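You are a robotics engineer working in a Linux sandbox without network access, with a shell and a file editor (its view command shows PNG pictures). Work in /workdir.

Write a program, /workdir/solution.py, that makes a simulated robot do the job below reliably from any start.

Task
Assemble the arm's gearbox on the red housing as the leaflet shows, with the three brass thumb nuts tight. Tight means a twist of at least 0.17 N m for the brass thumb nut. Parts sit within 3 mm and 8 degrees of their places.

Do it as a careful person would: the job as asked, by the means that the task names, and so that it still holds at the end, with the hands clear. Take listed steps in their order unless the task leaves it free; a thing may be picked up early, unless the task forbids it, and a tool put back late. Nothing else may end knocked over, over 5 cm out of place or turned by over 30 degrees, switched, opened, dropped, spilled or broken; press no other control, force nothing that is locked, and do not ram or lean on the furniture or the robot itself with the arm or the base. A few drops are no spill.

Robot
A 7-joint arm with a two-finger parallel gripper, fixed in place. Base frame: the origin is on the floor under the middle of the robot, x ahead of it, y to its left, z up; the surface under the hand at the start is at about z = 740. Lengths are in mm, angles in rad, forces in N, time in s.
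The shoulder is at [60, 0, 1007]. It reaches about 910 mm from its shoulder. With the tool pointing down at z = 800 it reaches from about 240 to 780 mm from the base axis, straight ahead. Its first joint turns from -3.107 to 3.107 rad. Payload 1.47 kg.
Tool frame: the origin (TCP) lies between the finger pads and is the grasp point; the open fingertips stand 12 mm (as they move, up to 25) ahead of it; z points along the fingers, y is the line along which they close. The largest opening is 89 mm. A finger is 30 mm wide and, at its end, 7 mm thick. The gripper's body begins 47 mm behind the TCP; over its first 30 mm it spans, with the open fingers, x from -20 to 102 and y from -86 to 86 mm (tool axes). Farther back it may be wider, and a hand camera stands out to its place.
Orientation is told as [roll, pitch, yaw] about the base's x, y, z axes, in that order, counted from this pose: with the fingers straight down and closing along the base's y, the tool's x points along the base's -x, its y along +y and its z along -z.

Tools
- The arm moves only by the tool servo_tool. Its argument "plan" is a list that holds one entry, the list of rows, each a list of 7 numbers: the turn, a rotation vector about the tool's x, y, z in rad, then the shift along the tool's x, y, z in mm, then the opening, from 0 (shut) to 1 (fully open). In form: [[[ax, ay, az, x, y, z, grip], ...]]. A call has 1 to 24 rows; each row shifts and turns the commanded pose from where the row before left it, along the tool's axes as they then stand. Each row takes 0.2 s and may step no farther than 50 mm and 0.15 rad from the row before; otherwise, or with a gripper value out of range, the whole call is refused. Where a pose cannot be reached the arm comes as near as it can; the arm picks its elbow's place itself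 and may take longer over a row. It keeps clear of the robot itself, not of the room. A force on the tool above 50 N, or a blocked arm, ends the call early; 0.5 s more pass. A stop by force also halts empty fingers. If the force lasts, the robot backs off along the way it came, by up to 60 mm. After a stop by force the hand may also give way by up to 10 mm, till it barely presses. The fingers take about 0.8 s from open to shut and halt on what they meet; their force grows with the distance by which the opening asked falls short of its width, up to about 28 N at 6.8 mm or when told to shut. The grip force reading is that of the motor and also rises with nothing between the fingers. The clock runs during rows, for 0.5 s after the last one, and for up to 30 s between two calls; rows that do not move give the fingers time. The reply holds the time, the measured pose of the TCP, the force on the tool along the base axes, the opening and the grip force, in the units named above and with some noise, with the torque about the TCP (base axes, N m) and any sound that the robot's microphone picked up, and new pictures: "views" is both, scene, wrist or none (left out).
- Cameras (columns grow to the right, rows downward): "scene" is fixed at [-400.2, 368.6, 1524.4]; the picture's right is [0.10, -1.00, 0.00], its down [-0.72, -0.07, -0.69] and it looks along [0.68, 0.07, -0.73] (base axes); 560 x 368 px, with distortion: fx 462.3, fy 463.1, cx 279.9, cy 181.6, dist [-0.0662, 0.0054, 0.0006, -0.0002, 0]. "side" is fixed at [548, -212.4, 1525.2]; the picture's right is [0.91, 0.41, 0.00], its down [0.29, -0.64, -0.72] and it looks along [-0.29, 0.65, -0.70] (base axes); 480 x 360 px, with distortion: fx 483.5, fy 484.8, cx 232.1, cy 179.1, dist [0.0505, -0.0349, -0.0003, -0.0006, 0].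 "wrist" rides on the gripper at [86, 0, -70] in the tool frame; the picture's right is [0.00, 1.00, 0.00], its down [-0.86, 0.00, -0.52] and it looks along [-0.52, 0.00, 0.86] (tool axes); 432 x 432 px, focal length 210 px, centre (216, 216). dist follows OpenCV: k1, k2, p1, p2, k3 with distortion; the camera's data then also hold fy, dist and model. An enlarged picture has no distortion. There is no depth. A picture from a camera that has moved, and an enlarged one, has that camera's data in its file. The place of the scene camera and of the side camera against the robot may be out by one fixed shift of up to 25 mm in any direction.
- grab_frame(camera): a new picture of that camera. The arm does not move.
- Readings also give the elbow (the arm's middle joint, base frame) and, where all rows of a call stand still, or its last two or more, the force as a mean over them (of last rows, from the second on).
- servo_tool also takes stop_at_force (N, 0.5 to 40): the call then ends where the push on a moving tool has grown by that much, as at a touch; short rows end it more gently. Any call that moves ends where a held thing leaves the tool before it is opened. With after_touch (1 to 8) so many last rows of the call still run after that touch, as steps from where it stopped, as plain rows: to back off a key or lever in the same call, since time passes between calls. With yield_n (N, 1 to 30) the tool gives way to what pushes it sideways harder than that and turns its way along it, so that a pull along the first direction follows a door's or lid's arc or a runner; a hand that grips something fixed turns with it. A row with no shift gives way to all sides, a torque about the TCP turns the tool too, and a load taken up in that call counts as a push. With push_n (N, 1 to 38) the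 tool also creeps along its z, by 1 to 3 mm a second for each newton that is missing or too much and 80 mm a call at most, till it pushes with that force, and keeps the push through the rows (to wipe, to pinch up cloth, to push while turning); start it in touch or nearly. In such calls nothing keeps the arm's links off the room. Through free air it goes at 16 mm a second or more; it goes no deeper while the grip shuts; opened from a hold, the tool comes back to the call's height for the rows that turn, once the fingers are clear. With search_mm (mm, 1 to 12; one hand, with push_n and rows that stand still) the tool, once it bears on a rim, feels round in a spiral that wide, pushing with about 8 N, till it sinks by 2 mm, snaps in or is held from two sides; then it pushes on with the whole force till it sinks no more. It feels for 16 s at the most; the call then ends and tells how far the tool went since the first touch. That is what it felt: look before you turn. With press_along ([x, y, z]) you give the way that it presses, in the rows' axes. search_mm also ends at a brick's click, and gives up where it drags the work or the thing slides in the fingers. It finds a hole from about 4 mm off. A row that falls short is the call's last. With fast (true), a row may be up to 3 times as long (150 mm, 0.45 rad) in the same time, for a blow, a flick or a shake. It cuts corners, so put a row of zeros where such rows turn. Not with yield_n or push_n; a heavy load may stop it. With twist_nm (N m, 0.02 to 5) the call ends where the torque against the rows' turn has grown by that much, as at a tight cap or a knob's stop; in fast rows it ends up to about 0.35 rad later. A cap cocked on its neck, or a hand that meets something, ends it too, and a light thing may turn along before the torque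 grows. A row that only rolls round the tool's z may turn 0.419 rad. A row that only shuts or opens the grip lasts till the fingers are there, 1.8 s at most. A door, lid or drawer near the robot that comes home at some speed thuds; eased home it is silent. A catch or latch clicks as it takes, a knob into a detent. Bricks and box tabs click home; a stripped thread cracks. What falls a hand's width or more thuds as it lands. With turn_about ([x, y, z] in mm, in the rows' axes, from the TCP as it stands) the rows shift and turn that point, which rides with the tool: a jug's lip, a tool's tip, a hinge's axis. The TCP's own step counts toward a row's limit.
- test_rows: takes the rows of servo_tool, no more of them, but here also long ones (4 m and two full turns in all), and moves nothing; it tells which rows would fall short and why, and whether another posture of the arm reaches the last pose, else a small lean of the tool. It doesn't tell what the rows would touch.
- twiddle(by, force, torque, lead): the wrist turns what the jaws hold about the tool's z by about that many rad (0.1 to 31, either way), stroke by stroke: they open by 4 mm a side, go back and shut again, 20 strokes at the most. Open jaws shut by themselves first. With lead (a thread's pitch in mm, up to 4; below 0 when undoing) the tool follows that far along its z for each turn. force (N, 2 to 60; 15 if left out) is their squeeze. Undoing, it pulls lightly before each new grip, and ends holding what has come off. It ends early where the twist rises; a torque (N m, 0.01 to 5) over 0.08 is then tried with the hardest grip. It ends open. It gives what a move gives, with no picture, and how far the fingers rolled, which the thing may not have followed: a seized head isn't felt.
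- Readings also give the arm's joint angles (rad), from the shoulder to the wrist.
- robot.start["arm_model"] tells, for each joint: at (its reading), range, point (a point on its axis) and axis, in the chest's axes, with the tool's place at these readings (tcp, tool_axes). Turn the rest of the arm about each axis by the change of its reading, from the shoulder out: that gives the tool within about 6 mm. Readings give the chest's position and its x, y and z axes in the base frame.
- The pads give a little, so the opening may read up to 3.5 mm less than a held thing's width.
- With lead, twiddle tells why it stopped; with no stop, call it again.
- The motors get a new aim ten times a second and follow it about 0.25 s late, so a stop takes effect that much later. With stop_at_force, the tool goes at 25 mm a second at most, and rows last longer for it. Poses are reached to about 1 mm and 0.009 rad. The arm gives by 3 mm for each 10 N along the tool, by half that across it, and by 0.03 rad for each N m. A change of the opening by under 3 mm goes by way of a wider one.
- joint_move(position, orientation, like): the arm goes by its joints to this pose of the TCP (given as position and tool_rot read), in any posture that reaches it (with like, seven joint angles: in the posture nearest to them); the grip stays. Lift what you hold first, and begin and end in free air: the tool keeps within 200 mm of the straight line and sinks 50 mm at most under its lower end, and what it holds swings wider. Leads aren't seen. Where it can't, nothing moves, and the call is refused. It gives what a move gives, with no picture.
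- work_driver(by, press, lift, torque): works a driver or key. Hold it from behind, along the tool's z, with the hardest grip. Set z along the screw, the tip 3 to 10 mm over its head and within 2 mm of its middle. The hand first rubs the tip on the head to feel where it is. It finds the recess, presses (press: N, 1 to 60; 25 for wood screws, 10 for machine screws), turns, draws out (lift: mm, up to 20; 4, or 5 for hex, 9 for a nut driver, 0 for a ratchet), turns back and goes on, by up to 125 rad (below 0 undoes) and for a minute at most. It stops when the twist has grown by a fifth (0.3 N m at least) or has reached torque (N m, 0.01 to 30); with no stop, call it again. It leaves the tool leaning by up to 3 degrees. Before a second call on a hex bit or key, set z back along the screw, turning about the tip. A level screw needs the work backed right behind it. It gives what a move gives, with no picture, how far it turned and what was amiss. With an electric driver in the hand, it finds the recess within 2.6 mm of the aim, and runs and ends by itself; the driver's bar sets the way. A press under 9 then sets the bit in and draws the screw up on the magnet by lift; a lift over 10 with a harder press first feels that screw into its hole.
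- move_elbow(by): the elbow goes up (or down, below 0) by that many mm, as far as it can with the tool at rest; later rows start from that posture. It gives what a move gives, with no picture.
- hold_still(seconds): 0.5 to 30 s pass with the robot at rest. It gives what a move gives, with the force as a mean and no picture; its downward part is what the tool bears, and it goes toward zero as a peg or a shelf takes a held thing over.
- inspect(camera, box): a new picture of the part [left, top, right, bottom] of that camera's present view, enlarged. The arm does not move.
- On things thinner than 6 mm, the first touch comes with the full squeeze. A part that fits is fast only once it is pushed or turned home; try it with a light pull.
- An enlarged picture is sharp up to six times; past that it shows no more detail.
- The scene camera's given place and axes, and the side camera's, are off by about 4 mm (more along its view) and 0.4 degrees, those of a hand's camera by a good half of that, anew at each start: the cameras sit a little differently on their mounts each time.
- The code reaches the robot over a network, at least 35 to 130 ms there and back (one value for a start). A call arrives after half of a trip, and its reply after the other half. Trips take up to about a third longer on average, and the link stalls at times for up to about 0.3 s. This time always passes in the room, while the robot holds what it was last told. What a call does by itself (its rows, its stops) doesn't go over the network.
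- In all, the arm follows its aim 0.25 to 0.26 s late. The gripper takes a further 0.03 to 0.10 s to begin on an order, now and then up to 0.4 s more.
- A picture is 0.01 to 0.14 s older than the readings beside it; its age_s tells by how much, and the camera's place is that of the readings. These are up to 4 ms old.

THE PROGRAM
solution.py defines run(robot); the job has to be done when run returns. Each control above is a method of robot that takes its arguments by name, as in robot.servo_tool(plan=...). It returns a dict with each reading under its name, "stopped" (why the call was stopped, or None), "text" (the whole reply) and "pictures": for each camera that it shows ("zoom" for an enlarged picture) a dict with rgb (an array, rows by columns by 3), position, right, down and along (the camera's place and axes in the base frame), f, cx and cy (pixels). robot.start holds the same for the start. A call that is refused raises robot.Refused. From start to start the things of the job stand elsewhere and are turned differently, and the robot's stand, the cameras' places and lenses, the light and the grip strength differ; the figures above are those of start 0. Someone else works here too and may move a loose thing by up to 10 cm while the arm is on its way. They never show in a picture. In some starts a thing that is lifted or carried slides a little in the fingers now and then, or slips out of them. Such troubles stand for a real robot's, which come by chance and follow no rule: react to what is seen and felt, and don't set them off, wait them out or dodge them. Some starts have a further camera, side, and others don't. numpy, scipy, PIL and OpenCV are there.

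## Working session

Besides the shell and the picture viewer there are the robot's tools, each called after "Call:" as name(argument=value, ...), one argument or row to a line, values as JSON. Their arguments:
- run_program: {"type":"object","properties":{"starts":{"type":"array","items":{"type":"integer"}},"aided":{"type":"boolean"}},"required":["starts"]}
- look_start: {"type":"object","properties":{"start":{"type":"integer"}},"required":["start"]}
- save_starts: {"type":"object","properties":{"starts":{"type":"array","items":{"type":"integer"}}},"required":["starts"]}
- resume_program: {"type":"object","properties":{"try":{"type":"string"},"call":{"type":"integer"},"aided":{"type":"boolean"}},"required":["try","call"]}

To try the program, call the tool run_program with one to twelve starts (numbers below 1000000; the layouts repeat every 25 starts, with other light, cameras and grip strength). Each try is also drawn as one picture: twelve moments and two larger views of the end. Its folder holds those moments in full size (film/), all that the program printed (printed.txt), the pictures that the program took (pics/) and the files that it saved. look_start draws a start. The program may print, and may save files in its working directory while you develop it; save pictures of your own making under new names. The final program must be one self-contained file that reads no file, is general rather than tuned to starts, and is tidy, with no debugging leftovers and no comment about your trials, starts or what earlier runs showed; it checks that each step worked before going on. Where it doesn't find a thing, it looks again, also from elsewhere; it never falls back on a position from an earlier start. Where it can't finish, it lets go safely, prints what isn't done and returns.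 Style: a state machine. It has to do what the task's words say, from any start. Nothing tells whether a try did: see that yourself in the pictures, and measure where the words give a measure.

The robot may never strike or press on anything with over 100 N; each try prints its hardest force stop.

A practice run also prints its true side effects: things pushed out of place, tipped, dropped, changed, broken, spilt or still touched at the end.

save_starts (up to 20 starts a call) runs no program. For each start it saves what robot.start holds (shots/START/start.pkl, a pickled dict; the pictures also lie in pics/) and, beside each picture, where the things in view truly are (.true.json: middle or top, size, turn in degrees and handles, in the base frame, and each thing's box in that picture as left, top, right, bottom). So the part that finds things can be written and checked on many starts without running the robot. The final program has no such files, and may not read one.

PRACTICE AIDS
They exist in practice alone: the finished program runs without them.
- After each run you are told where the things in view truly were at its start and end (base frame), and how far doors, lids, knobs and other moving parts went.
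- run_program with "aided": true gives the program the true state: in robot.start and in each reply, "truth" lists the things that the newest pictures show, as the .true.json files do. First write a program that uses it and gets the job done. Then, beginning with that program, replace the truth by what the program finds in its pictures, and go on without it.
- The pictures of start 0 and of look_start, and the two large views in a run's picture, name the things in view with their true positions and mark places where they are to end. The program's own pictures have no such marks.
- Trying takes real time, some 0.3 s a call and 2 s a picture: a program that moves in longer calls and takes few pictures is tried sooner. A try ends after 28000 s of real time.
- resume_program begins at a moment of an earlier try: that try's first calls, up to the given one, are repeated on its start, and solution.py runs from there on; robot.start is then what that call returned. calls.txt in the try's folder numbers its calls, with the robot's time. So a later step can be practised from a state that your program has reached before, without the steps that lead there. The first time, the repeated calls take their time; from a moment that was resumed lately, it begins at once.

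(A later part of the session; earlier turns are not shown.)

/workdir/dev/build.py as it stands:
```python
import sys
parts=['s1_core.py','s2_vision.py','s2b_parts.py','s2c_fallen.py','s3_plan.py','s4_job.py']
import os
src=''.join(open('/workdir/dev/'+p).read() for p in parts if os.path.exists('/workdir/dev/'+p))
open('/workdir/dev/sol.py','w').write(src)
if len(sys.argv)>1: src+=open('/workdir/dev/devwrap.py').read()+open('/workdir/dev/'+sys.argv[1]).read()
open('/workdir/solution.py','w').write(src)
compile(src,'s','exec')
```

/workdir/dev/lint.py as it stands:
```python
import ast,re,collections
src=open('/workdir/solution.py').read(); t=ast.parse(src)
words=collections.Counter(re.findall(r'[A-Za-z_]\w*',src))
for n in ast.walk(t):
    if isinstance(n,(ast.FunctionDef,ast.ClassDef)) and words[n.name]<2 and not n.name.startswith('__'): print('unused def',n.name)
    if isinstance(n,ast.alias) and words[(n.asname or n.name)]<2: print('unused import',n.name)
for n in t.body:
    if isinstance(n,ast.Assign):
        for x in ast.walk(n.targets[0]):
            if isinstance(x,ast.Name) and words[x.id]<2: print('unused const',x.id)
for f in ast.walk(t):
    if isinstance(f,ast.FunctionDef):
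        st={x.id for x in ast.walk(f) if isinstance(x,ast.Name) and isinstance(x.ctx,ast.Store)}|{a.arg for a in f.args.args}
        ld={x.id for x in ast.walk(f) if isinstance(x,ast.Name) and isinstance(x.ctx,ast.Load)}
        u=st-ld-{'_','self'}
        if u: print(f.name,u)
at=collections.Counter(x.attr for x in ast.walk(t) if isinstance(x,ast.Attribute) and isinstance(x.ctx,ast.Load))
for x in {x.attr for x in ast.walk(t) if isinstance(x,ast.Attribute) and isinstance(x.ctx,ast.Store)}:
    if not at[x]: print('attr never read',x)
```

Call:
run_program(
  starts=[161,144,156,158,150,151,147,146,155,139],
)

```text
start 161: the program ran to its end; ended at 1751 s after 910 calls; force stops 0; side effects: none; picture: runs/044_start161/film.png
truly, at the start (base frame, mm): brass cam middle [496.0, 190.0, 746.0], turned 97.0 degrees; ball bearing middle [542.0, 107.0, 746.0], turned -87.0 degrees; lobed disc middle [309.0, -79.0, 749.0], turned -77.0 degrees; roller middle [464.0, 135.0, 750.0], turned 100.0 degrees; roller middle [321.0, 147.0, 750.0], turned 30.0 degrees; roller middle [539.0, 151.0, 750.0], turned -69.0 degrees; roller middle [368.0, 128.0, 750.0], turned -44.0 degrees; roller middle [307.0, 235.0, 750.0], turned -146.0 degrees; roller middle [230.0, 255.0, 750.0], turned 13.0 degrees; roller middle [488.0, 272.0, 750.0], turned 78.0 degrees; output flange middle [289.0, -269.0, 764.0], turned -30.0 degrees; spoked cover middle [473.0, -126.0, 748.0], turned -110.0 degrees; brass thumb nut middle [450.0, 181.0, 747.0], turned -41.0 degrees; brass thumb nut middle [351.0, 18.0, 747.0], turned -46.0 degrees; brass thumb nut middle [574.0, 248.0, 747.0], turned -54.0 degrees
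truly, at the end (base frame, mm): brass cam middle [428.0, 47.0, 804.0], turned -89.0 degrees; ball bearing middle [429.0, 47.0, 804.0], turned -78.0 degrees; lobed disc middle [428.0, 47.0, 807.0], turned -89.0 degrees; roller middle [477.0, 84.0, 754.0], turned 113.0 degrees; roller middle [428.0, 4.0, 808.0], turned 78.0 degrees; roller middle [434.0, 250.0, 750.0], turned 137.0 degrees; roller middle [375.0, 250.0, 750.0], turned -66.0 degrees; roller middle [307.0, 235.0, 750.0], turned -146.0 degrees; roller middle [230.0, 255.0, 750.0], turned 13.0 degrees; roller middle [488.0, 272.0, 750.0], turned 78.0 degrees; output flange middle [289.0, -269.0, 764.0], turned -30.0 degrees; spoked cover middle [473.0, -126.0, 748.0], turned -110.0 degrees; brass thumb nut middle [450.0, 181.0, 747.0], turned -41.0 degrees; brass thumb nut middle [351.0, 18.0, 747.0], turned -46.0 degrees; brass thumb nut middle [574.0, 248.0, 747.0], turned -54.0 degrees; folded club t-shirt middle [288.0, 563.0, 771.0], turned -89.0 degrees
truly, parts that move: teal mailer left inner wall turns from 90 (shut) to 0 (open) degrees: -0 at the start, -0 to -0 on the way, -0 at the end; teal mailer left lid wing turns from 90 (shut) to 0 (open) degrees: 0 at the start, 0 to 0 on the way, 0 at the end; teal mailer tuck flap turns from 90 (shut) to 0 (open) degrees: -0 at the start, -0 to -0 on the way, -0 at the end; teal mailer left back ear turns from 90 (shut) to 0 (open) degrees: 0 at the start, 0 to 0 on the way, 0 at the end; teal mailer left wall top turns from 90 (shut) to 0 (open) degrees: -0 at the start, -0 to -0 on the way, -0 at the end; teal mailer left front ear turns from 90 (shut) to 0 (open) degrees: -0 at the start, -0 to -0 on the way, -0 at the end
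## Not done, as cap: roller, roller, flange, cover, nut
|insert cam: it does not go in cam:t0.0,z6,d156 |carry cam: drop cam:t0.0,z64,d3 |carry bearing: drop DOUBT bearing:t1.6,z16,d107 bearing:t0.0,z6,d183 |carry disc: drop disc:t0.0,z9,d123 |carry disc: drop disc:t0.0,z67,d3 |carry roller: drop roller:t0.0,z75,d26 |carry roller: drop roller:t0.0,z10,d137 |carry roller: drop roller:t1.5,z8,d103 roller:t0.0,z10,d197 |carry roller: drop roller:t0.0,z68,d57 |carry roller: drop

start 144: the program ran to its end; ended at 562 s after 331 calls; force stops 0; side effects: none; picture: runs/044_start144/film.png
truly, at the start (base frame, mm): brass cam middle [495.0, 354.0, 746.0], turned 20.0 degrees; ball bearing middle [326.0, 219.0, 746.0], turned 112.0 degrees; lobed disc middle [316.0, -26.0, 749.0], turned 61.0 degrees; roller middle [513.0, -59.0, 750.0], turned -108.0 degrees; roller middle [351.0, 85.0, 750.0], turned -177.0 degrees; roller middle [325.0, 385.0, 750.0], turned 4.0 degrees; roller middle [466.0, 259.0, 750.0], turned -136.0 degrees; roller middle [483.0, 189.0, 750.0], turned -171.0 degrees; roller middle [534.0, 37.0, 750.0], turned -25.0 degrees; roller middle [627.0, 307.0, 750.0], turned 154.0 degrees; output flange middle [424.0, -152.0, 764.0], turned -131.0 degrees; spoked cover middle [558.0, -179.0, 748.0], turned -172.0 degrees; brass thumb nut middle [703.0, 323.0, 747.0], turned -122.0 degrees; brass thumb nut middle [409.0, 392.0, 747.0], turned -89.0 degrees; brass thumb nut middle [410.0, 252.0, 747.0], turned 160.0 degrees; folded club t-shirt middle [338.0, 613.0, 771.0], turned -89.0 degrees
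truly, at the end (base frame, mm): brass cam middle [483.0, 194.0, 766.0], turned -93.0 degrees; ball bearing middle [326.0, 219.0, 746.0], turned 112.0 degrees; lobed disc middle [316.0, -26.0, 749.0], turned 61.0 degrees; roller middle [513.0, -59.0, 750.0], turned -108.0 degrees; roller middle [351.0, 85.0, 750.0], turned -177.0 degrees; roller middle [325.0, 385.0, 750.0], turned 4.0 degrees; roller middle [466.0, 259.0, 750.0], turned -136.0 degrees; roller middle [481.0, 193.0, 750.0], turned -171.0 degrees; roller middle [534.0, 37.0, 750.0], turned -25.0 degrees; roller middle [627.0, 307.0, 750.0], turned 154.0 degrees; output flange middle [424.0, -152.0, 764.0], turned -131.0 degrees; spoked cover middle [558.0, -179.0, 748.0], turned -172.0 degrees; brass thumb nut middle [703.0, 323.0, 747.0], turned -122.0 degrees; brass thumb nut middle [409.0, 392.0, 747.0], turned -89.0 degrees; brass thumb nut middle [410.0, 252.0, 747.0], turned 160.0 degrees; teal mailer left wall top middle [389.0, -320.0, 741.0], turned to -0.0 degrees (shut 90.0, open 0.0)
truly, parts that move: teal mailer left inner wall turns from 90 (shut) to 0 (open) degrees: -0 at the start, -0 to -0 on the way, -0 at the end; teal mailer left wall top turns from 90 (shut) to 0 (open) degrees: -0 at the start, -0 to -0 on the way, -0 at the end; teal mailer left lid wing turns from 90 (shut) to 0 (open) degrees: 0 at the start, 0 to 0 on the way, 0 at the end; teal mailer tuck flap turns from 90 (shut) to 0 (open) degrees: -0 at the start, -0 to -0 on the way, -0 at the end
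## Not done, as the cam was not found: cam, bearing, disc, roller, roller, roller, flange,
|grip cam: the fingers did not clos cam:t0.0,z6,d310 |carry cam: drop

start 156: the program ran to its end; ended at 1370 s after 729 calls; force stops 0; side effects: none; picture: runs/044_start156/film.png
truly, at the start (base frame, mm): brass cam middle [520.0, 522.0, 746.0], turned -114.0 degrees; ball bearing middle [472.0, 350.0, 746.0], turned 104.0 degrees; lobed disc middle [499.0, 66.0, 749.0], turned -26.0 degrees; roller middle [366.0, 281.0, 750.0], turned 119.0 degrees; roller middle [324.0, 323.0, 750.0], turned 114.0 degrees; roller middle [563.0, 258.0, 750.0], turned 105.0 degrees; roller middle [331.0, 364.0, 750.0], turned 180.0 degrees; roller middle [381.0, 195.0, 750.0], turned 34.0 degrees; roller middle [393.0, 238.0, 750.0], turned 16.0 degrees; roller middle [396.0, 504.0, 750.0], turned 95.0 degrees; output flange middle [320.0, -74.0, 764.0], turned -16.0 degrees; spoked cover middle [555.0, -126.0, 748.0], turned 78.0 degrees; brass thumb nut middle [389.0, 451.0, 747.0], turned 38.0 degrees; brass thumb nut middle [306.0, 513.0, 747.0], turned -87.0 degrees; brass thumb nut middle [573.0, 390.0, 747.0], turned -141.0 degrees
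truly, at the end (base frame, mm): brass cam middle [478.0, 198.0, 804.0], turned -91.0 degrees; ball bearing middle [478.0, 198.0, 804.0], turned 87.0 degrees; lobed disc middle [478.0, 197.0, 807.0], turned 30.0 degrees; roller middle [458.0, 242.0, 808.0], turned -166.0 degrees; roller middle [324.0, 323.0, 750.0], turned 114.0 degrees; roller middle [523.0, 211.0, 808.0], turned -135.0 degrees; roller middle [331.0, 364.0, 750.0], turned 180.0 degrees; roller middle [125.0, 129.0, 54.0], turned 68.0 degrees; roller middle [478.0, 154.0, 808.0], turned 106.0 degrees; roller middle [396.0, 504.0, 750.0], turned 95.0 degrees; output flange middle [478.0, 201.0, 824.0], turned 30.0 degrees; spoked cover middle [474.0, 193.0, 829.0], turned 150.0 degrees; brass thumb nut middle [389.0, 451.0, 747.0], turned 38.0 degrees; brass thumb nut middle [306.0, 513.0, 747.0], turned -87.0 degrees; brass thumb nut middle [539.0, 200.0, 839.0], turned -154.0 degrees
truly, parts that move: teal mailer left inner wall turns from 90 (shut) to 0 (open) degrees: -0 at the start, -0 to -0 on the way, -0 at the end; teal mailer left lid wing turns from 90 (shut) to 0 (open) degrees: 0 at the start, 0 to 0 on the way, 0 at the end; teal mailer left front ear turns from 90 (shut) to 0 (open) degrees: -0 at the start, -0 to -0 on the way, -0 at the end; teal mailer front wall turns from 90 (shut) to 0 (open) degrees: -0 at the start, -0 to -0 on the way, -0 at the end; teal mailer left back ear turns from 90 (shut) to 0 (open) degrees: 0 at the start, 0 to 0 on the way, 0 at the end; teal mailer back wall turns from 90 (shut) to 0 (open) degrees: -0 at the start, -0 to -0 on the way, -0 at the end; teal mailer left wall top turns from 90 (shut) to 0 (open) degrees: -0 at the start, -0 to -0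 on the way, -0 at the end
|carry bearing: drop bearing:t0.0,z63,d3 |carry roller: drop DOUBT |carry roller: drop roller:t1.5,z73,d40 roller:t0.0,z10,d130 |locate roller: moved wa roller:t0.0,z10,d133 |carry roller: drop roller:t1.6,z9,d143 roller:t0.0,z10,d139 |carry roller: drop roller:t0.0,z10,d116 |carry cover: drop cover:t0.0,z8,d148 |carry cover: drop cover:t0.5,z35,d126 cover:t0.0,z8,d196

start 158: the program ran to its end; ended at 800 s after 464 calls; force stops 0; side effects: none; picture: runs/044_start158/film.png
truly, at the start (base frame, mm): brass cam middle [587.0, 100.0, 746.0], turned -62.0 degrees; ball bearing middle [464.0, 320.0, 746.0], turned 5.0 degrees; lobed disc middle [320.0, 32.0, 749.0], turned -54.0 degrees; roller middle [374.0, 232.0, 750.0], turned 90.0 degrees; roller middle [400.0, 156.0, 750.0], turned 54.0 degrees; roller middle [438.0, 383.0, 750.0], turned -68.0 degrees; roller middle [607.0, 61.0, 750.0], turned -101.0 degrees; roller middle [589.0, 154.0, 750.0], turned -6.0 degrees; roller middle [558.0, 293.0, 750.0], turned -110.0 degrees; roller middle [321.0, 199.0, 750.0], turned 154.0 degrees; output flange middle [311.0, -208.0, 764.0], turned 146.0 degrees; spoked cover middle [486.0, -174.0, 748.0], turned 170.0 degrees; brass thumb nut middle [353.0, 132.0, 747.0], turned -154.0 degrees; brass thumb nut middle [556.0, 438.0, 747.0], turned -176.0 degrees; brass thumb nut middle [473.0, 246.0, 747.0], turned -101.0 degrees; folded club t-shirt middle [338.0, 613.0, 771.0], turned -89.0 degrees
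truly, at the end (base frame, mm): brass cam middle [478.0, 97.0, 804.0], turned -89.0 degrees; ball bearing middle [478.0, 98.0, 804.0], turned -17.0 degrees; lobed disc middle [479.0, 98.0, 807.0], turned -29.0 degrees; roller middle [458.0, 142.0, 808.0], turned -64.0 degrees; roller middle [478.0, 54.0, 808.0], turned 163.0 degrees; roller middle [438.0, 383.0, 750.0], turned -68.0 degrees; roller middle [607.0, 61.0, 750.0], turned -101.0 degrees; roller middle [523.0, 111.0, 808.0], turned 143.0 degrees; roller middle [558.0, 293.0, 750.0], turned -110.0 degrees; roller middle [321.0, 199.0, 750.0], turned 154.0 degrees; output flange middle [478.0, 100.0, 824.0], turned 149.0 degrees; spoked cover middle [475.0, 93.0, 829.0], turned 150.0 degrees; brass thumb nut middle [353.0, 132.0, 747.0], turned -154.0 degrees; brass thumb nut middle [556.0, 438.0, 747.0], turned -176.0 degrees; brass thumb nut middle [539.0, 100.0, 839.0], turned -119.0 degrees; folded club t-shirt middle [338.0, 613.0, 771.0], turned -89.0 degrees
truly, parts that move: teal mailer left inner wall turns from 90 (shut) to 0 (open) degrees: -0 at the start, -0 to -0 on the way, -0 at the end
|carry cam: drop cam:t0.0,z6,d195 |carry disc: drop disc:t0.0,z9,d120 |carry roller: drop roller:t0.0,z68,d46 |carry roller: drop roller:t1.6,z8,d235 roller:t0.0,z10,d138 |carry roller: drop roller:t1.6,z8,d88 roller:t0.0,z10,d140 |carry flange: drop flange:t0.0,z84,d1 |carry nut: drop nut:t3.1,z7,d172 nut:t0.0,z7,d151

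start 150: the program ran to its end; ended at 888 s after 465 calls; force stops 0; side effects: none; picture: runs/044_start150/film.png
truly, at the start (base frame, mm): brass cam middle [407.0, 456.0, 746.0], turned 179.0 degrees; ball bearing middle [218.0, 809.0, 746.0], turned -153.0 degrees; lobed disc middle [201.0, 387.0, 749.0], turned -58.0 degrees; roller middle [285.0, 325.0, 750.0], turned 87.0 degrees; roller middle [110.0, 562.0, 750.0], turned -140.0 degrees; roller middle [2.0, 534.0, 750.0], turned 69.0 degrees; roller middle [107.0, 491.0, 750.0], turned 129.0 degrees; roller middle [96.0, 388.0, 750.0], turned 36.0 degrees; roller middle [196.0, 662.0, 750.0], turned -154.0 degrees; roller middle [26.0, 596.0, 750.0], turned -93.0 degrees; output flange middle [337.0, 199.0, 764.0], turned -99.0 degrees; spoked cover middle [561.0, 309.0, 748.0], turned 66.0 degrees; brass thumb nut middle [287.0, 572.0, 747.0], turned 126.0 degrees; brass thumb nut middle [128.0, 652.0, 747.0], turned -21.0 degrees; brass thumb nut middle [188.0, 595.0, 747.0], turned 5.0 degrees; folded club t-shirt middle [-194.0, 743.0, 771.0], turned -44.0 degrees
truly, at the end (base frame, mm): brass cam middle [269.0, 477.0, 804.0], turned -46.0 degrees; ball bearing middle [269.0, 477.0, 804.0], turned -109.0 degrees; lobed disc middle [269.0, 477.0, 807.0], turned 14.0 degrees; roller middle [300.0, 447.0, 808.0], turned 148.0 degrees; roller middle [110.0, 562.0, 750.0], turned -140.0 degrees; roller middle [2.0, 534.0, 750.0], turned 69.0 degrees; roller middle [224.0, 495.0, 808.0], turned -130.0 degrees; roller middle [96.0, 388.0, 750.0], turned 36.0 degrees; roller middle [292.0, 518.0, 808.0], turned 114.0 degrees; roller middle [26.0, 596.0, 750.0], turned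 -93.0 degrees; output flange middle [267.0, 480.0, 824.0], turned -106.0 degrees; spoked cover middle [259.0, 481.0, 829.0], turned 75.0 degrees; brass thumb nut middle [310.0, 523.0, 839.0], turned 116.0 degrees; brass thumb nut middle [128.0, 652.0, 747.0], turned -21.0 degrees; brass thumb nut middle [188.0, 595.0, 747.0], turned 5.0 degrees; folded club t-shirt middle [-194.0, 743.0, 771.0], turned -44.0 degrees
truly, parts that move: teal mailer left inner wall turns from 90 (shut) to 0 (open) degrees: -0 at the start, -0 to -0 on the way, -0 at the end; teal mailer left lid wing turns from 90 (shut) to 0 (open) degrees: 0 at the start, 0 to 0 on the way, 0 at the end
|carry cam: drop cam:t0.0,z6,d107 |check_height cam: it does not seem to be i cam:t0.0,z65,d3 |carry roller: drop roller:t0.0,z10,d100 |carry roller: drop roller:t0.0,z67,d52 |carry roller: drop roller:t1.5,z7,d131 roller:t0.0,z10,d147 |carry cover: drop cover:t0.7,z42,d102 cover:t0.0,z8,d188 |carry nut: drop nut:t3.1,z7,d84 nut:t0.0,z7,d152

start 151: the program ran to its end; ended at 689 s after 385 calls; force stops 0; side effects: none; picture: runs/044_start151/film.png
truly, at the start (base frame, mm): brass cam middle [527.0, 94.0, 746.0], turned -106.0 degrees; ball bearing middle [503.0, 168.0, 746.0], turned -97.0 degrees; lobed disc middle [534.0, -128.0, 749.0], turned 85.0 degrees; roller middle [480.0, 216.0, 750.0], turned 68.0 degrees; roller middle [685.0, 28.0, 750.0], turned 34.0 degrees; roller middle [402.0, -41.0, 750.0], turned 155.0 degrees; roller middle [652.0, 66.0, 750.0], turned 161.0 degrees; roller middle [630.0, 255.0, 750.0], turned 97.0 degrees; roller middle [510.0, 55.0, 750.0], turned -101.0 degrees; roller middle [710.0, 90.0, 750.0], turned -151.0 degrees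; output flange middle [434.0, -233.0, 764.0], turned 166.0 degrees; spoked cover middle [683.0, -171.0, 748.0], turned -176.0 degrees; brass thumb nut middle [496.0, -10.0, 747.0], turned 11.0 degrees; brass thumb nut middle [571.0, 275.0, 747.0], turned 18.0 degrees; brass thumb nut middle [604.0, 209.0, 747.0], turned 76.0 degrees
truly, at the end (base frame, mm): brass cam middle [578.0, -2.0, 804.0], turned -89.0 degrees; ball bearing middle [579.0, -2.0, 804.0], turned -81.0 degrees; lobed disc middle [578.0, -3.0, 807.0], turned 89.0 degrees; roller middle [480.0, 216.0, 750.0], turned 68.0 degrees; roller middle [578.0, -45.0, 808.0], turned -77.0 degrees; roller middle [402.0, -41.0, 750.0], turned 155.0 degrees; roller middle [623.0, 10.0, 808.0], turned 103.0 degrees; roller middle [630.0, 255.0, 750.0], turned 97.0 degrees; roller middle [558.0, 41.0, 808.0], turned -126.0 degrees; roller middle [710.0, 90.0, 750.0], turned -151.0 degrees; output flange middle [578.0, 0.0, 824.0], turned -151.0 degrees; spoked cover middle [574.0, -7.0, 829.0], turned 150.0 degrees; brass thumb nut middle [639.0, 0.0, 839.0], turned 57.0 degrees; brass thumb nut middle [571.0, 275.0, 747.0], turned 18.0 degrees; brass thumb nut middle [604.0, 209.0, 747.0], turned 76.0 degrees
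truly, parts that move: teal mailer left inner wall turns from 90 (shut) to 0 (open) degrees: -0 at the start, -0 to -0 on the way, -0 at the end
|carry cam: drop cam:t0.0,z6,d192 |carry disc: it slipped out of the f disc:t0.0,z9,d122 |carry cover: drop cover:t0.0,z8,d134 |carry nut: drop nut:t1.6,z11,d98 nut:t0.7,z10,d125 nut:t0.0,z7,d126

start 147: the program ran to its end; ended at 510 s after 308 calls; force stops 0; side effects: none; picture: runs/044_start147/film.png
truly, at the start (base frame, mm): brass cam middle [372.0, -557.0, 746.0], turned 155.0 degrees; ball bearing middle [84.0, -616.0, 746.0], turned -56.0 degrees; lobed disc middle [87.0, -427.0, 749.0], turned 62.0 degrees; roller middle [314.0, -365.0, 750.0], turned -110.0 degrees; roller middle [279.0, -416.0, 750.0], turned -4.0 degrees; roller middle [508.0, -609.0, 750.0], turned 115.0 degrees; roller middle [326.0, -632.0, 750.0], turned -167.0 degrees; roller middle [234.0, -391.0, 750.0], turned -107.0 degrees; roller middle [273.0, -629.0, 750.0], turned 94.0 degrees; roller middle [286.0, -483.0, 750.0], turned -40.0 degrees; output flange middle [-149.0, -349.0, 764.0], turned -64.0 degrees; spoked cover middle [-33.0, -638.0, 748.0], turned 1.0 degrees; brass thumb nut middle [418.0, -563.0, 747.0], turned 24.0 degrees; brass thumb nut middle [402.0, -673.0, 747.0], turned -7.0 degrees; brass thumb nut middle [164.0, -686.0, 747.0], turned -59.0 degrees; teal mailer left inner wall middle [-186.0, -439.0, 741.0], turned to -0.0 degrees (shut 90.0, open 0.0)
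truly, at the end (base frame, mm): brass cam middle [197.0, -528.0, 804.0], turned -180.0 degrees; ball bearing middle [197.0, -528.0, 804.0], turned 52.0 degrees; lobed disc middle [197.0, -528.0, 807.0], turned 120.0 degrees; roller middle [314.0, -365.0, 750.0], turned -110.0 degrees; roller middle [242.0, -508.0, 808.0], turned -73.0 degrees; roller middle [508.0, -609.0, 750.0], turned 115.0 degrees; roller middle [326.0, -632.0, 750.0], turned -167.0 degrees; roller middle [234.0, -391.0, 750.0], turned -107.0 degrees; roller middle [211.0, -573.0, 808.0], turned 46.0 degrees; roller middle [154.0, -528.0, 808.0], turned -66.0 degrees; output flange middle [200.0, -528.0, 824.0], turned -59.0 degrees; spoked cover middle [193.0, -525.0, 829.0], turned 60.0 degrees; brass thumb nut middle [418.0, -563.0, 747.0], turned 24.0 degrees; brass thumb nut middle [402.0, -673.0, 747.0], turned -7.0 degrees; brass thumb nut middle [200.0, -589.0, 839.0], turned 106.0 degrees; teal mailer left inner wall middle [-186.0, -439.0, 741.0], turned to -0.0 degrees (shut 90.0, open 0.0)
truly, parts that move: teal mailer left inner wall turns from 90 (shut) to 0 (open) degrees: -0 at the start, -0 to -0 on the way, -0 at the end; teal mailer left lid wing turns from 90 (shut) to 0 (open) degrees: 0 at the start, 0 to 0 on the way, 0 at the end
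|carry bearing: drop bearing:t0.0,z6,d112 |carry bearing: drop bearing:t0.0,z6,d96 |carry roller: drop roller:t0.0,z10,d186 |carry roller: drop roller:t0.0,z10,d107 |carry flange: drop flange:t0.0,z84,d1

start 146: the program ran to its end; ended at 918 s after 519 calls; force stops 0; side effects: none; picture: runs/044_start146/film.png
truly, at the start (base frame, mm): brass cam middle [107.0, 565.0, 746.0], turned 162.0 degrees; ball bearing middle [57.0, 583.0, 746.0], turned 22.0 degrees; lobed disc middle [314.0, 404.0, 749.0], turned 1.0 degrees; roller middle [463.0, 586.0, 750.0], turned 42.0 degrees; roller middle [461.0, 332.0, 750.0], turned 14.0 degrees; roller middle [327.0, 741.0, 750.0], turned -173.0 degrees; roller middle [350.0, 700.0, 750.0], turned -53.0 degrees; roller middle [430.0, 617.0, 750.0], turned 79.0 degrees; roller middle [145.0, 635.0, 750.0], turned -147.0 degrees; roller middle [287.0, 665.0, 750.0], turned 167.0 degrees; output flange middle [499.0, 236.0, 764.0], turned 134.0 degrees; spoked cover middle [643.0, 363.0, 748.0], turned 45.0 degrees; brass thumb nut middle [502.0, 429.0, 747.0], turned 21.0 degrees; brass thumb nut middle [165.0, 469.0, 747.0], turned -99.0 degrees; brass thumb nut middle [206.0, 543.0, 747.0], turned 48.0 degrees
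truly, at the end (base frame, mm): brass cam middle [411.0, 478.0, 804.0], turned -44.0 degrees; ball bearing middle [411.0, 478.0, 804.0], turned -15.0 degrees; lobed disc middle [411.0, 478.0, 807.0], turned 75.0 degrees; roller middle [433.0, 519.0, 808.0], turned -1.0 degrees; roller middle [442.0, 447.0, 808.0], turned 94.0 degrees; roller middle [327.0, 741.0, 750.0], turned -173.0 degrees; roller middle [350.0, 700.0, 750.0], turned -53.0 degrees; roller middle [366.0, 494.0, 808.0], turned 142.0 degrees; roller middle [145.0, 635.0, 750.0], turned -147.0 degrees; roller middle [287.0, 665.0, 750.0], turned 167.0 degrees; output flange middle [409.0, 479.0, 824.0], turned 135.0 degrees; spoked cover middle [401.0, 481.0, 829.0], turned 75.0 degrees; brass thumb nut middle [452.0, 523.0, 839.0], turned 75.0 degrees; brass thumb nut middle [165.0, 469.0, 747.0], turned -99.0 degrees; brass thumb nut middle [206.0, 543.0, 747.0], turned 48.0 degrees
truly, parts that move: teal mailer left inner wall turns from 90 (shut) to 0 (open) degrees: -0 at the start, -0 to -0 on the way, -0 at the end
|carry bearing: drop bearing:t0.0,z63,d3 |carry roller: drop roller:t1.5,z8,d246 |grip roller: the fingers met somet roller:t1.6,z8,d246 roller:t1.6,z8,d161 roller:t0.0,z10,d167 |carry roller: drop roller:t0.0,z10,d108 |carry roller: drop roller:t1.6,z8,d171 roller:t0.0,z10,d153 |carry roller: drop roller:t1.5,z8,d101 roller:t0.0,z10,d134

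start 155: the program ran to its end; ended at 1398 s after 743 calls; force stops 0; side effects: none; picture: runs/044_start155/film.png
truly, at the start (base frame, mm): brass cam middle [528.0, 618.0, 746.0], turned -120.0 degrees; ball bearing middle [352.0, 764.0, 746.0], turned 115.0 degrees; lobed disc middle [358.0, 389.0, 749.0], turned -81.0 degrees; roller middle [596.0, 411.0, 750.0], turned 39.0 degrees; roller middle [275.0, 557.0, 750.0], turned -78.0 degrees; roller middle [266.0, 673.0, 750.0], turned -33.0 degrees; roller middle [560.0, 463.0, 750.0], turned -174.0 degrees; roller middle [388.0, 637.0, 750.0], turned 121.0 degrees; roller middle [288.0, 437.0, 750.0], turned -151.0 degrees; roller middle [365.0, 558.0, 750.0], turned -44.0 degrees; output flange middle [561.0, 264.0, 764.0], turned 48.0 degrees; spoked cover middle [675.0, 345.0, 748.0], turned -47.0 degrees; brass thumb nut middle [186.0, 574.0, 747.0], turned 131.0 degrees; brass thumb nut middle [235.0, 753.0, 747.0], turned 93.0 degrees; brass thumb nut middle [434.0, 748.0, 747.0], turned -57.0 degrees
truly, at the end (base frame, mm): brass cam middle [446.0, 513.0, 804.0], turned -46.0 degrees; ball bearing middle [446.0, 513.0, 804.0], turned 87.0 degrees; lobed disc middle [446.0, 513.0, 807.0], turned 75.0 degrees; roller middle [602.0, 411.0, 750.0], turned 42.0 degrees; roller middle [275.0, 557.0, 750.0], turned -78.0 degrees; roller middle [266.0, 673.0, 750.0], turned -33.0 degrees; roller middle [477.0, 482.0, 808.0], turned -77.0 degrees; roller middle [401.0, 530.0, 808.0], turned -105.0 degrees; roller middle [288.0, 437.0, 750.0], turned -151.0 degrees; roller middle [468.0, 554.0, 808.0], turned -100.0 degrees; output flange middle [445.0, 515.0, 824.0],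 turned 75.0 degrees; spoked cover middle [450.0, 521.0, 829.0], turned -45.0 degrees; brass thumb nut middle [186.0, 574.0, 747.0], turned 131.0 degrees; brass thumb nut middle [235.0, 753.0, 747.0], turned 93.0 degrees; brass thumb nut middle [487.0, 558.0, 839.0], turned -125.0 degrees
truly, parts that move: teal mailer left inner wall turns from 90 (shut) to 0 (open) degrees: -0 at the start, -0 to -0 on the way, -0 at the end
|locate cam: moved was cam:t0.0,z6,d148 |carry cam: drop cam:t0.0,z6,d85 |carry cam: drop cam:t0.0,z64,d3 |carry disc: drop disc:t0.1,z89,d31 disc:t0.0,z9,d163 |carry disc: drop disc:t0.0,z9,d110 |carry disc: drop disc:t3.1,z9,d118 disc:t0.0,z9,d190 |carry roller: drop roller:t1.6,z66,d46 roller:t0.0,z10,d138 |carry roller: drop roller:t1.6,z66,d62 roller:t1.6,z8,d142 roller:t0.0,z10,d177 |carry roller: drop roller:t1.5,z8,d119 roller:t1.5,z8,d135 roller:t0.0,z10,d137 |carry roller: drop roller:t1.6,z9,d101 roller:t0.0,z10,d136 |carry cover: drop cover:t0.0,z8,d158

start 139: the program ran to its end; ended at 1286 s after 640 calls; force stops 0; side effects: none; picture: runs/044_start139/film.png
truly, at the start (base frame, mm): brass cam middle [479.0, 238.0, 746.0], turned 4.0 degrees; ball bearing middle [249.0, 384.0, 746.0], turned 39.0 degrees; lobed disc middle [437.0, 144.0, 749.0], turned -125.0 degrees; roller middle [418.0, 252.0, 750.0], turned -177.0 degrees; roller middle [308.0, 426.0, 750.0], turned 114.0 degrees; roller middle [521.0, 215.0, 750.0], turned 20.0 degrees; roller middle [450.0, 430.0, 750.0], turned -6.0 degrees; roller middle [383.0, 274.0, 750.0], turned 35.0 degrees; roller middle [466.0, 598.0, 750.0], turned -95.0 degrees; roller middle [382.0, 460.0, 750.0], turned -76.0 degrees; output flange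 middle [570.0, 60.0, 764.0], turned 111.0 degrees; spoked cover middle [591.0, 274.0, 748.0], turned -48.0 degrees; brass thumb nut middle [536.0, 484.0, 747.0], turned -95.0 degrees; brass thumb nut middle [386.0, 603.0, 747.0], turned 4.0 degrees; brass thumb nut middle [196.0, 434.0, 747.0], turned -63.0 degrees; teal mailer left inner wall middle [690.0, 2.0, 741.0], turned to -0.0 degrees (shut 90.0, open 0.0)
truly, at the end (base frame, mm): ball bearing middle [481.0, 336.0, 804.0], turned 17.0 degrees; lobed disc middle [480.0, 336.0, 807.0], turned 77.0 degrees; roller middle [418.0, 252.0, 750.0], turned -177.0 degrees; roller middle [308.0, 426.0, 750.0], turned 114.0 degrees; roller middle [512.0, 306.0, 808.0], turned 68.0 degrees; roller middle [504.0, 377.0, 808.0], turned -104.0 degrees; roller middle [436.0, 353.0, 808.0], turned 107.0 degrees; roller middle [466.0, 598.0, 750.0], turned -95.0 degrees; roller middle [382.0, 461.0, 750.0], turned -76.0 degrees; output flange middle [479.0, 338.0, 824.0], turned 137.0 degrees; spoked cover middle [485.0, 344.0, 829.0], turned -45.0 degrees; brass thumb nut middle [523.0, 381.0, 839.0], turned -149.0 degrees; brass thumb nut middle [386.0, 603.0, 747.0], turned 4.0 degrees; brass thumb nut middle [196.0, 434.0, 747.0], turned -63.0 degrees; teal mailer left inner wall middle [690.0, 2.0, 741.0], turned to -0.0 degrees (shut 90.0, open 0.0); teal mailer left wall top middle [714.0, -22.0, 741.0], turned to -0.0 degrees (shut 90.0, open 0.0)
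truly, parts that move: teal mailer left inner wall turns from 90 (shut) to 0 (open) degrees: -0 at the start, -0 to -0 on the way, -0 at the end; teal mailer left wall top turns from 90 (shut) to 0 (open) degrees: -0 at the start, -0 to -0 on the way, -0 at the end
|carry cam: drop cam:t0.0,z64,d23 |locate disc: moved was disc:t0.0,z9,d228 |carry disc: drop disc:t0.3,z20,d121 disc:t0.0,z9,d259 |carry disc: drop disc:t0.3,z20,d127 disc:t0.0,z9,d261 |carry roller: drop roller:t1.6,z66,d50 |grip roller: the fingers met somet roller:t1.6,z66,d50 |grip roller: the fingers met somet roller:t1.6,z66,d50 |grip roller: the fingers met somet roller:t1.6,z66,d50 |grip roller: the fingers met somet roller:t1.6,z66,d50 |grip roller: the fingers met somet roller:t1.6,z66,d50 |grip roller: the fingers met somet roller:t1.6,z66,d50 |grip roller: the fingers met somet roller:t1.6,z67,d50 |grip roller: the fingers met somet roller:t1.6,z67,d50 roller:t1.5,z8,d127 roller:t0.0,z10,d130 |carry flange: drop flange:t0.0,z84,d0 |carry nut: drop nut:t0.0,z7,d101 |carry nut: drop nut:t0.0,z7,d93
```

```bash
cd /workdir/dev && python3 build.py && python3 lint.py; OMP_NUM_THREADS=1 python3 smoke.py; wc /workdir/solution.py; diff cand036.py /workdir/solution.py
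```

```text
survey choose locate grip carry check_hold insert release check_height check_turn check_cam end_step choose locate -> grip
begin_search search examine examine search -> examine
search weigh_doubts take_up grip set_down begin_search -> search
recover put_down begin_search -> search
take_up take_hold_of_nut tighten release check_height check_turn -> end_step
park -> None
make_room GiveUp the hand cannot get at the nut
measure_leaflet -> survey
Leaflet(foot=array([462.08, 689.64, 738.88]), facing=np.float64(0.6591405771992779), quality=0.5777614116668701) (array([462.08, 689.64, 738.88]), np.float64(0.6591405771992779), 210.0)
-0.7785906747124718 -0.7836748445439394
square_cam release -> check_height
check_turn check_cam end_step choose begin_search search -> examine
square_cam release -> check_height
check_turn check_cam refit grip set_down choose -> locate
True
insert release check_height -> check_turn
check_turn check_flange turn_flange release check_height check_turn -> check_flange
turn_flange release -> check_height
[0.87 1.   1.14]
 1993 11739 97060 /workdir/solution.py
25a26
> SLIGHT_SWING, WIDE_SWING = 0.6, 1.2
158a160,164
>     def swing(self):
>         """How far the upper arm is rolled out of its usual posture."""
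>         return abs(self.reading["joint angles"][2])
> 
>     @property
257,261c263,264
<         """Brings the elbow back over the arm's plane where it has wandered off."""
<         joints = list(self.reading["joint angles"])
<         if abs(joints[2]) < 0.6:
<             return
<         pose = self.pose
---
>         """Brings the arm back to its usual posture. The tool strays meanwhile, the more the wider the swing."""
>         joints, pose = self.reading["joint angles"], self.pose
401a405,409
>     def ground(self, points, margin=0.0):
>         """The level of the table under each point, or that of the housing's square foot."""
>         local = (points[..., :2] - self.middle) @ about_z(self.angle)[:2, :2]
>         return self.table + FOOT_HEIGHT * (np.abs(local).max(axis=-1) < FOOT_HALF_SIDE + margin)
> 
948,949c956,957
<         sunk = np.maximum(0, (housing.top - 1 - overhang if on_housing else housing.table) - 1 - lowest)
<         afloat = np.maximum(0, lowest - housing.table - 1) * (not on_housing)
---
>         sunk = np.maximum(0, (housing.top - 1 - overhang if on_housing else housing.ground(centres, -3)) - 1 - lowest)
>         afloat = np.maximum(0, lowest - housing.ground(centres, 3) - 1) * (not on_housing)
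958c966
<         housing.top + random.uniform(-0.5 * kind.radius, 42, len(axes)) if on_housing else housing.table)
---
>         housing.top + random.uniform(-0.5 * kind.radius, 42, len(axes)) if on_housing else housing.ground(centres))
1149,1151c1157,1159
< def plan_grasp(part, room):
<     """The best way to grip an upright part squarely, on the tool's axis; or None."""
<     kind = part.kind
---
> def plan_grasp(part, room, roll=0.0):
>     """The best way to grip an upright part squarely, with the wrist near this roll if there is room; or None."""
>     kind, ahead = part.kind, azimuth(part.place)
1155c1163
<         poses = [Pose(place, azimuth(place) + turn) for turn in HEADINGS[::2]]
---
>         poses = [Pose(place, ahead + turn) for turn in HEADINGS[::2]]
1157c1165
<         merits = [(min(gap, 12) - 2 * abs(pose.heading - azimuth(place)), pose) for gap, pose in gaps if gap > 2.5]
---
>         merits = [(min(gap, 12) - 2 * abs(pose.heading - ahead - roll), pose) for gap, pose in gaps if gap > 2.5]
1392a1401,1404
>     def cam_roll(self, cam):
>         """The wrist's roll for gripping the cam that leaves as much the other way at the shaft."""
>         return wrap(cam.turn - azimuth(cam.place) - self.flat + azimuth(self.housing.middle)) / 2
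> 
1413,1414c1425,1426
<     def travel(self, goal):
<         """Takes the empty hand to a pose, by a way that passes over the gearbox and round the leaflet."""
---
>     def cross(self, goal):
>         """Takes the empty hand to a high pose, by a way that passes over the gearbox and round the leaflet."""
1416d1427
<         way_down = way_up(goal, self.floor)[::-1] + [goal]
1419,1422c1430,1444
<         arm.move(*way, *way_round([arm.pose, *way][-1], way_down[0], self.leaflet, hand))
<         arm.tidy_elbow()
<         if way_down[1:]:
<             arm.move(*way_down[1:])
---
>         arm.move(*way, *way_round([arm.pose, *way][-1], goal, self.leaflet, hand))
> 
>     def travel(self, goal):
>         """Takes the empty hand to any pose. An arm that has swung aside is put right where it has room."""
>         arm, ahead = self.arm, azimuth(goal.place)
>         above, *way_down = way_up(goal, self.floor)[::-1] + [goal]
>         self.cross(above)
>         if arm.swing > SLIGHT_SWING:
>             raised = [above, *way_up(above, self.floor + 30)][-1]
>             in_the_open = Pose(at_height(SHOULDER + 400 * unit(ahead), self.floor + 200), ahead)
>             self.cross(in_the_open if arm.swing > WIDE_SWING else raised)
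>             arm.tidy_elbow()
>             self.cross(above)
>         if way_down:
>             arm.move(*way_down)
1636c1658,1659
<         grasp = self.stands(part) and plan_grasp(part, room) or plan_fetch(part, room, self.grasps)
---
>         roll = self.cam_roll(part) if kind is CAM else 0.0
>         grasp = self.stands(part) and plan_grasp(part, room, roll) or plan_fetch(part, room, self.grasps)
1919c1942,1943
<         """With no clear sighting anywhere, turns to the best of the doubtful ones."""
---
>         """With no clear sighting anywhere, turns to the best of the doubtful ones. Failing that,
>         other parts of the kind are fitted first, and the lost one is sought again after them."""
1927a1952,1953
>         if any(part.kind is self.part.kind and self.stands(part) for part in self.loose):
>             return self.choose
```

```bash
cd /workdir/dev && cp /workdir/solution.py cand045.py && mkdir -p bak045 && cp s1_core.py s2_vision.py s2b_parts.py s2c_fallen.py s3_plan.py s4_job.py bak045/ && ls bak045
```

```text
s1_core.py
s2_vision.py
s2b_parts.py
s2c_fallen.py
s3_plan.py
s4_job.py
```

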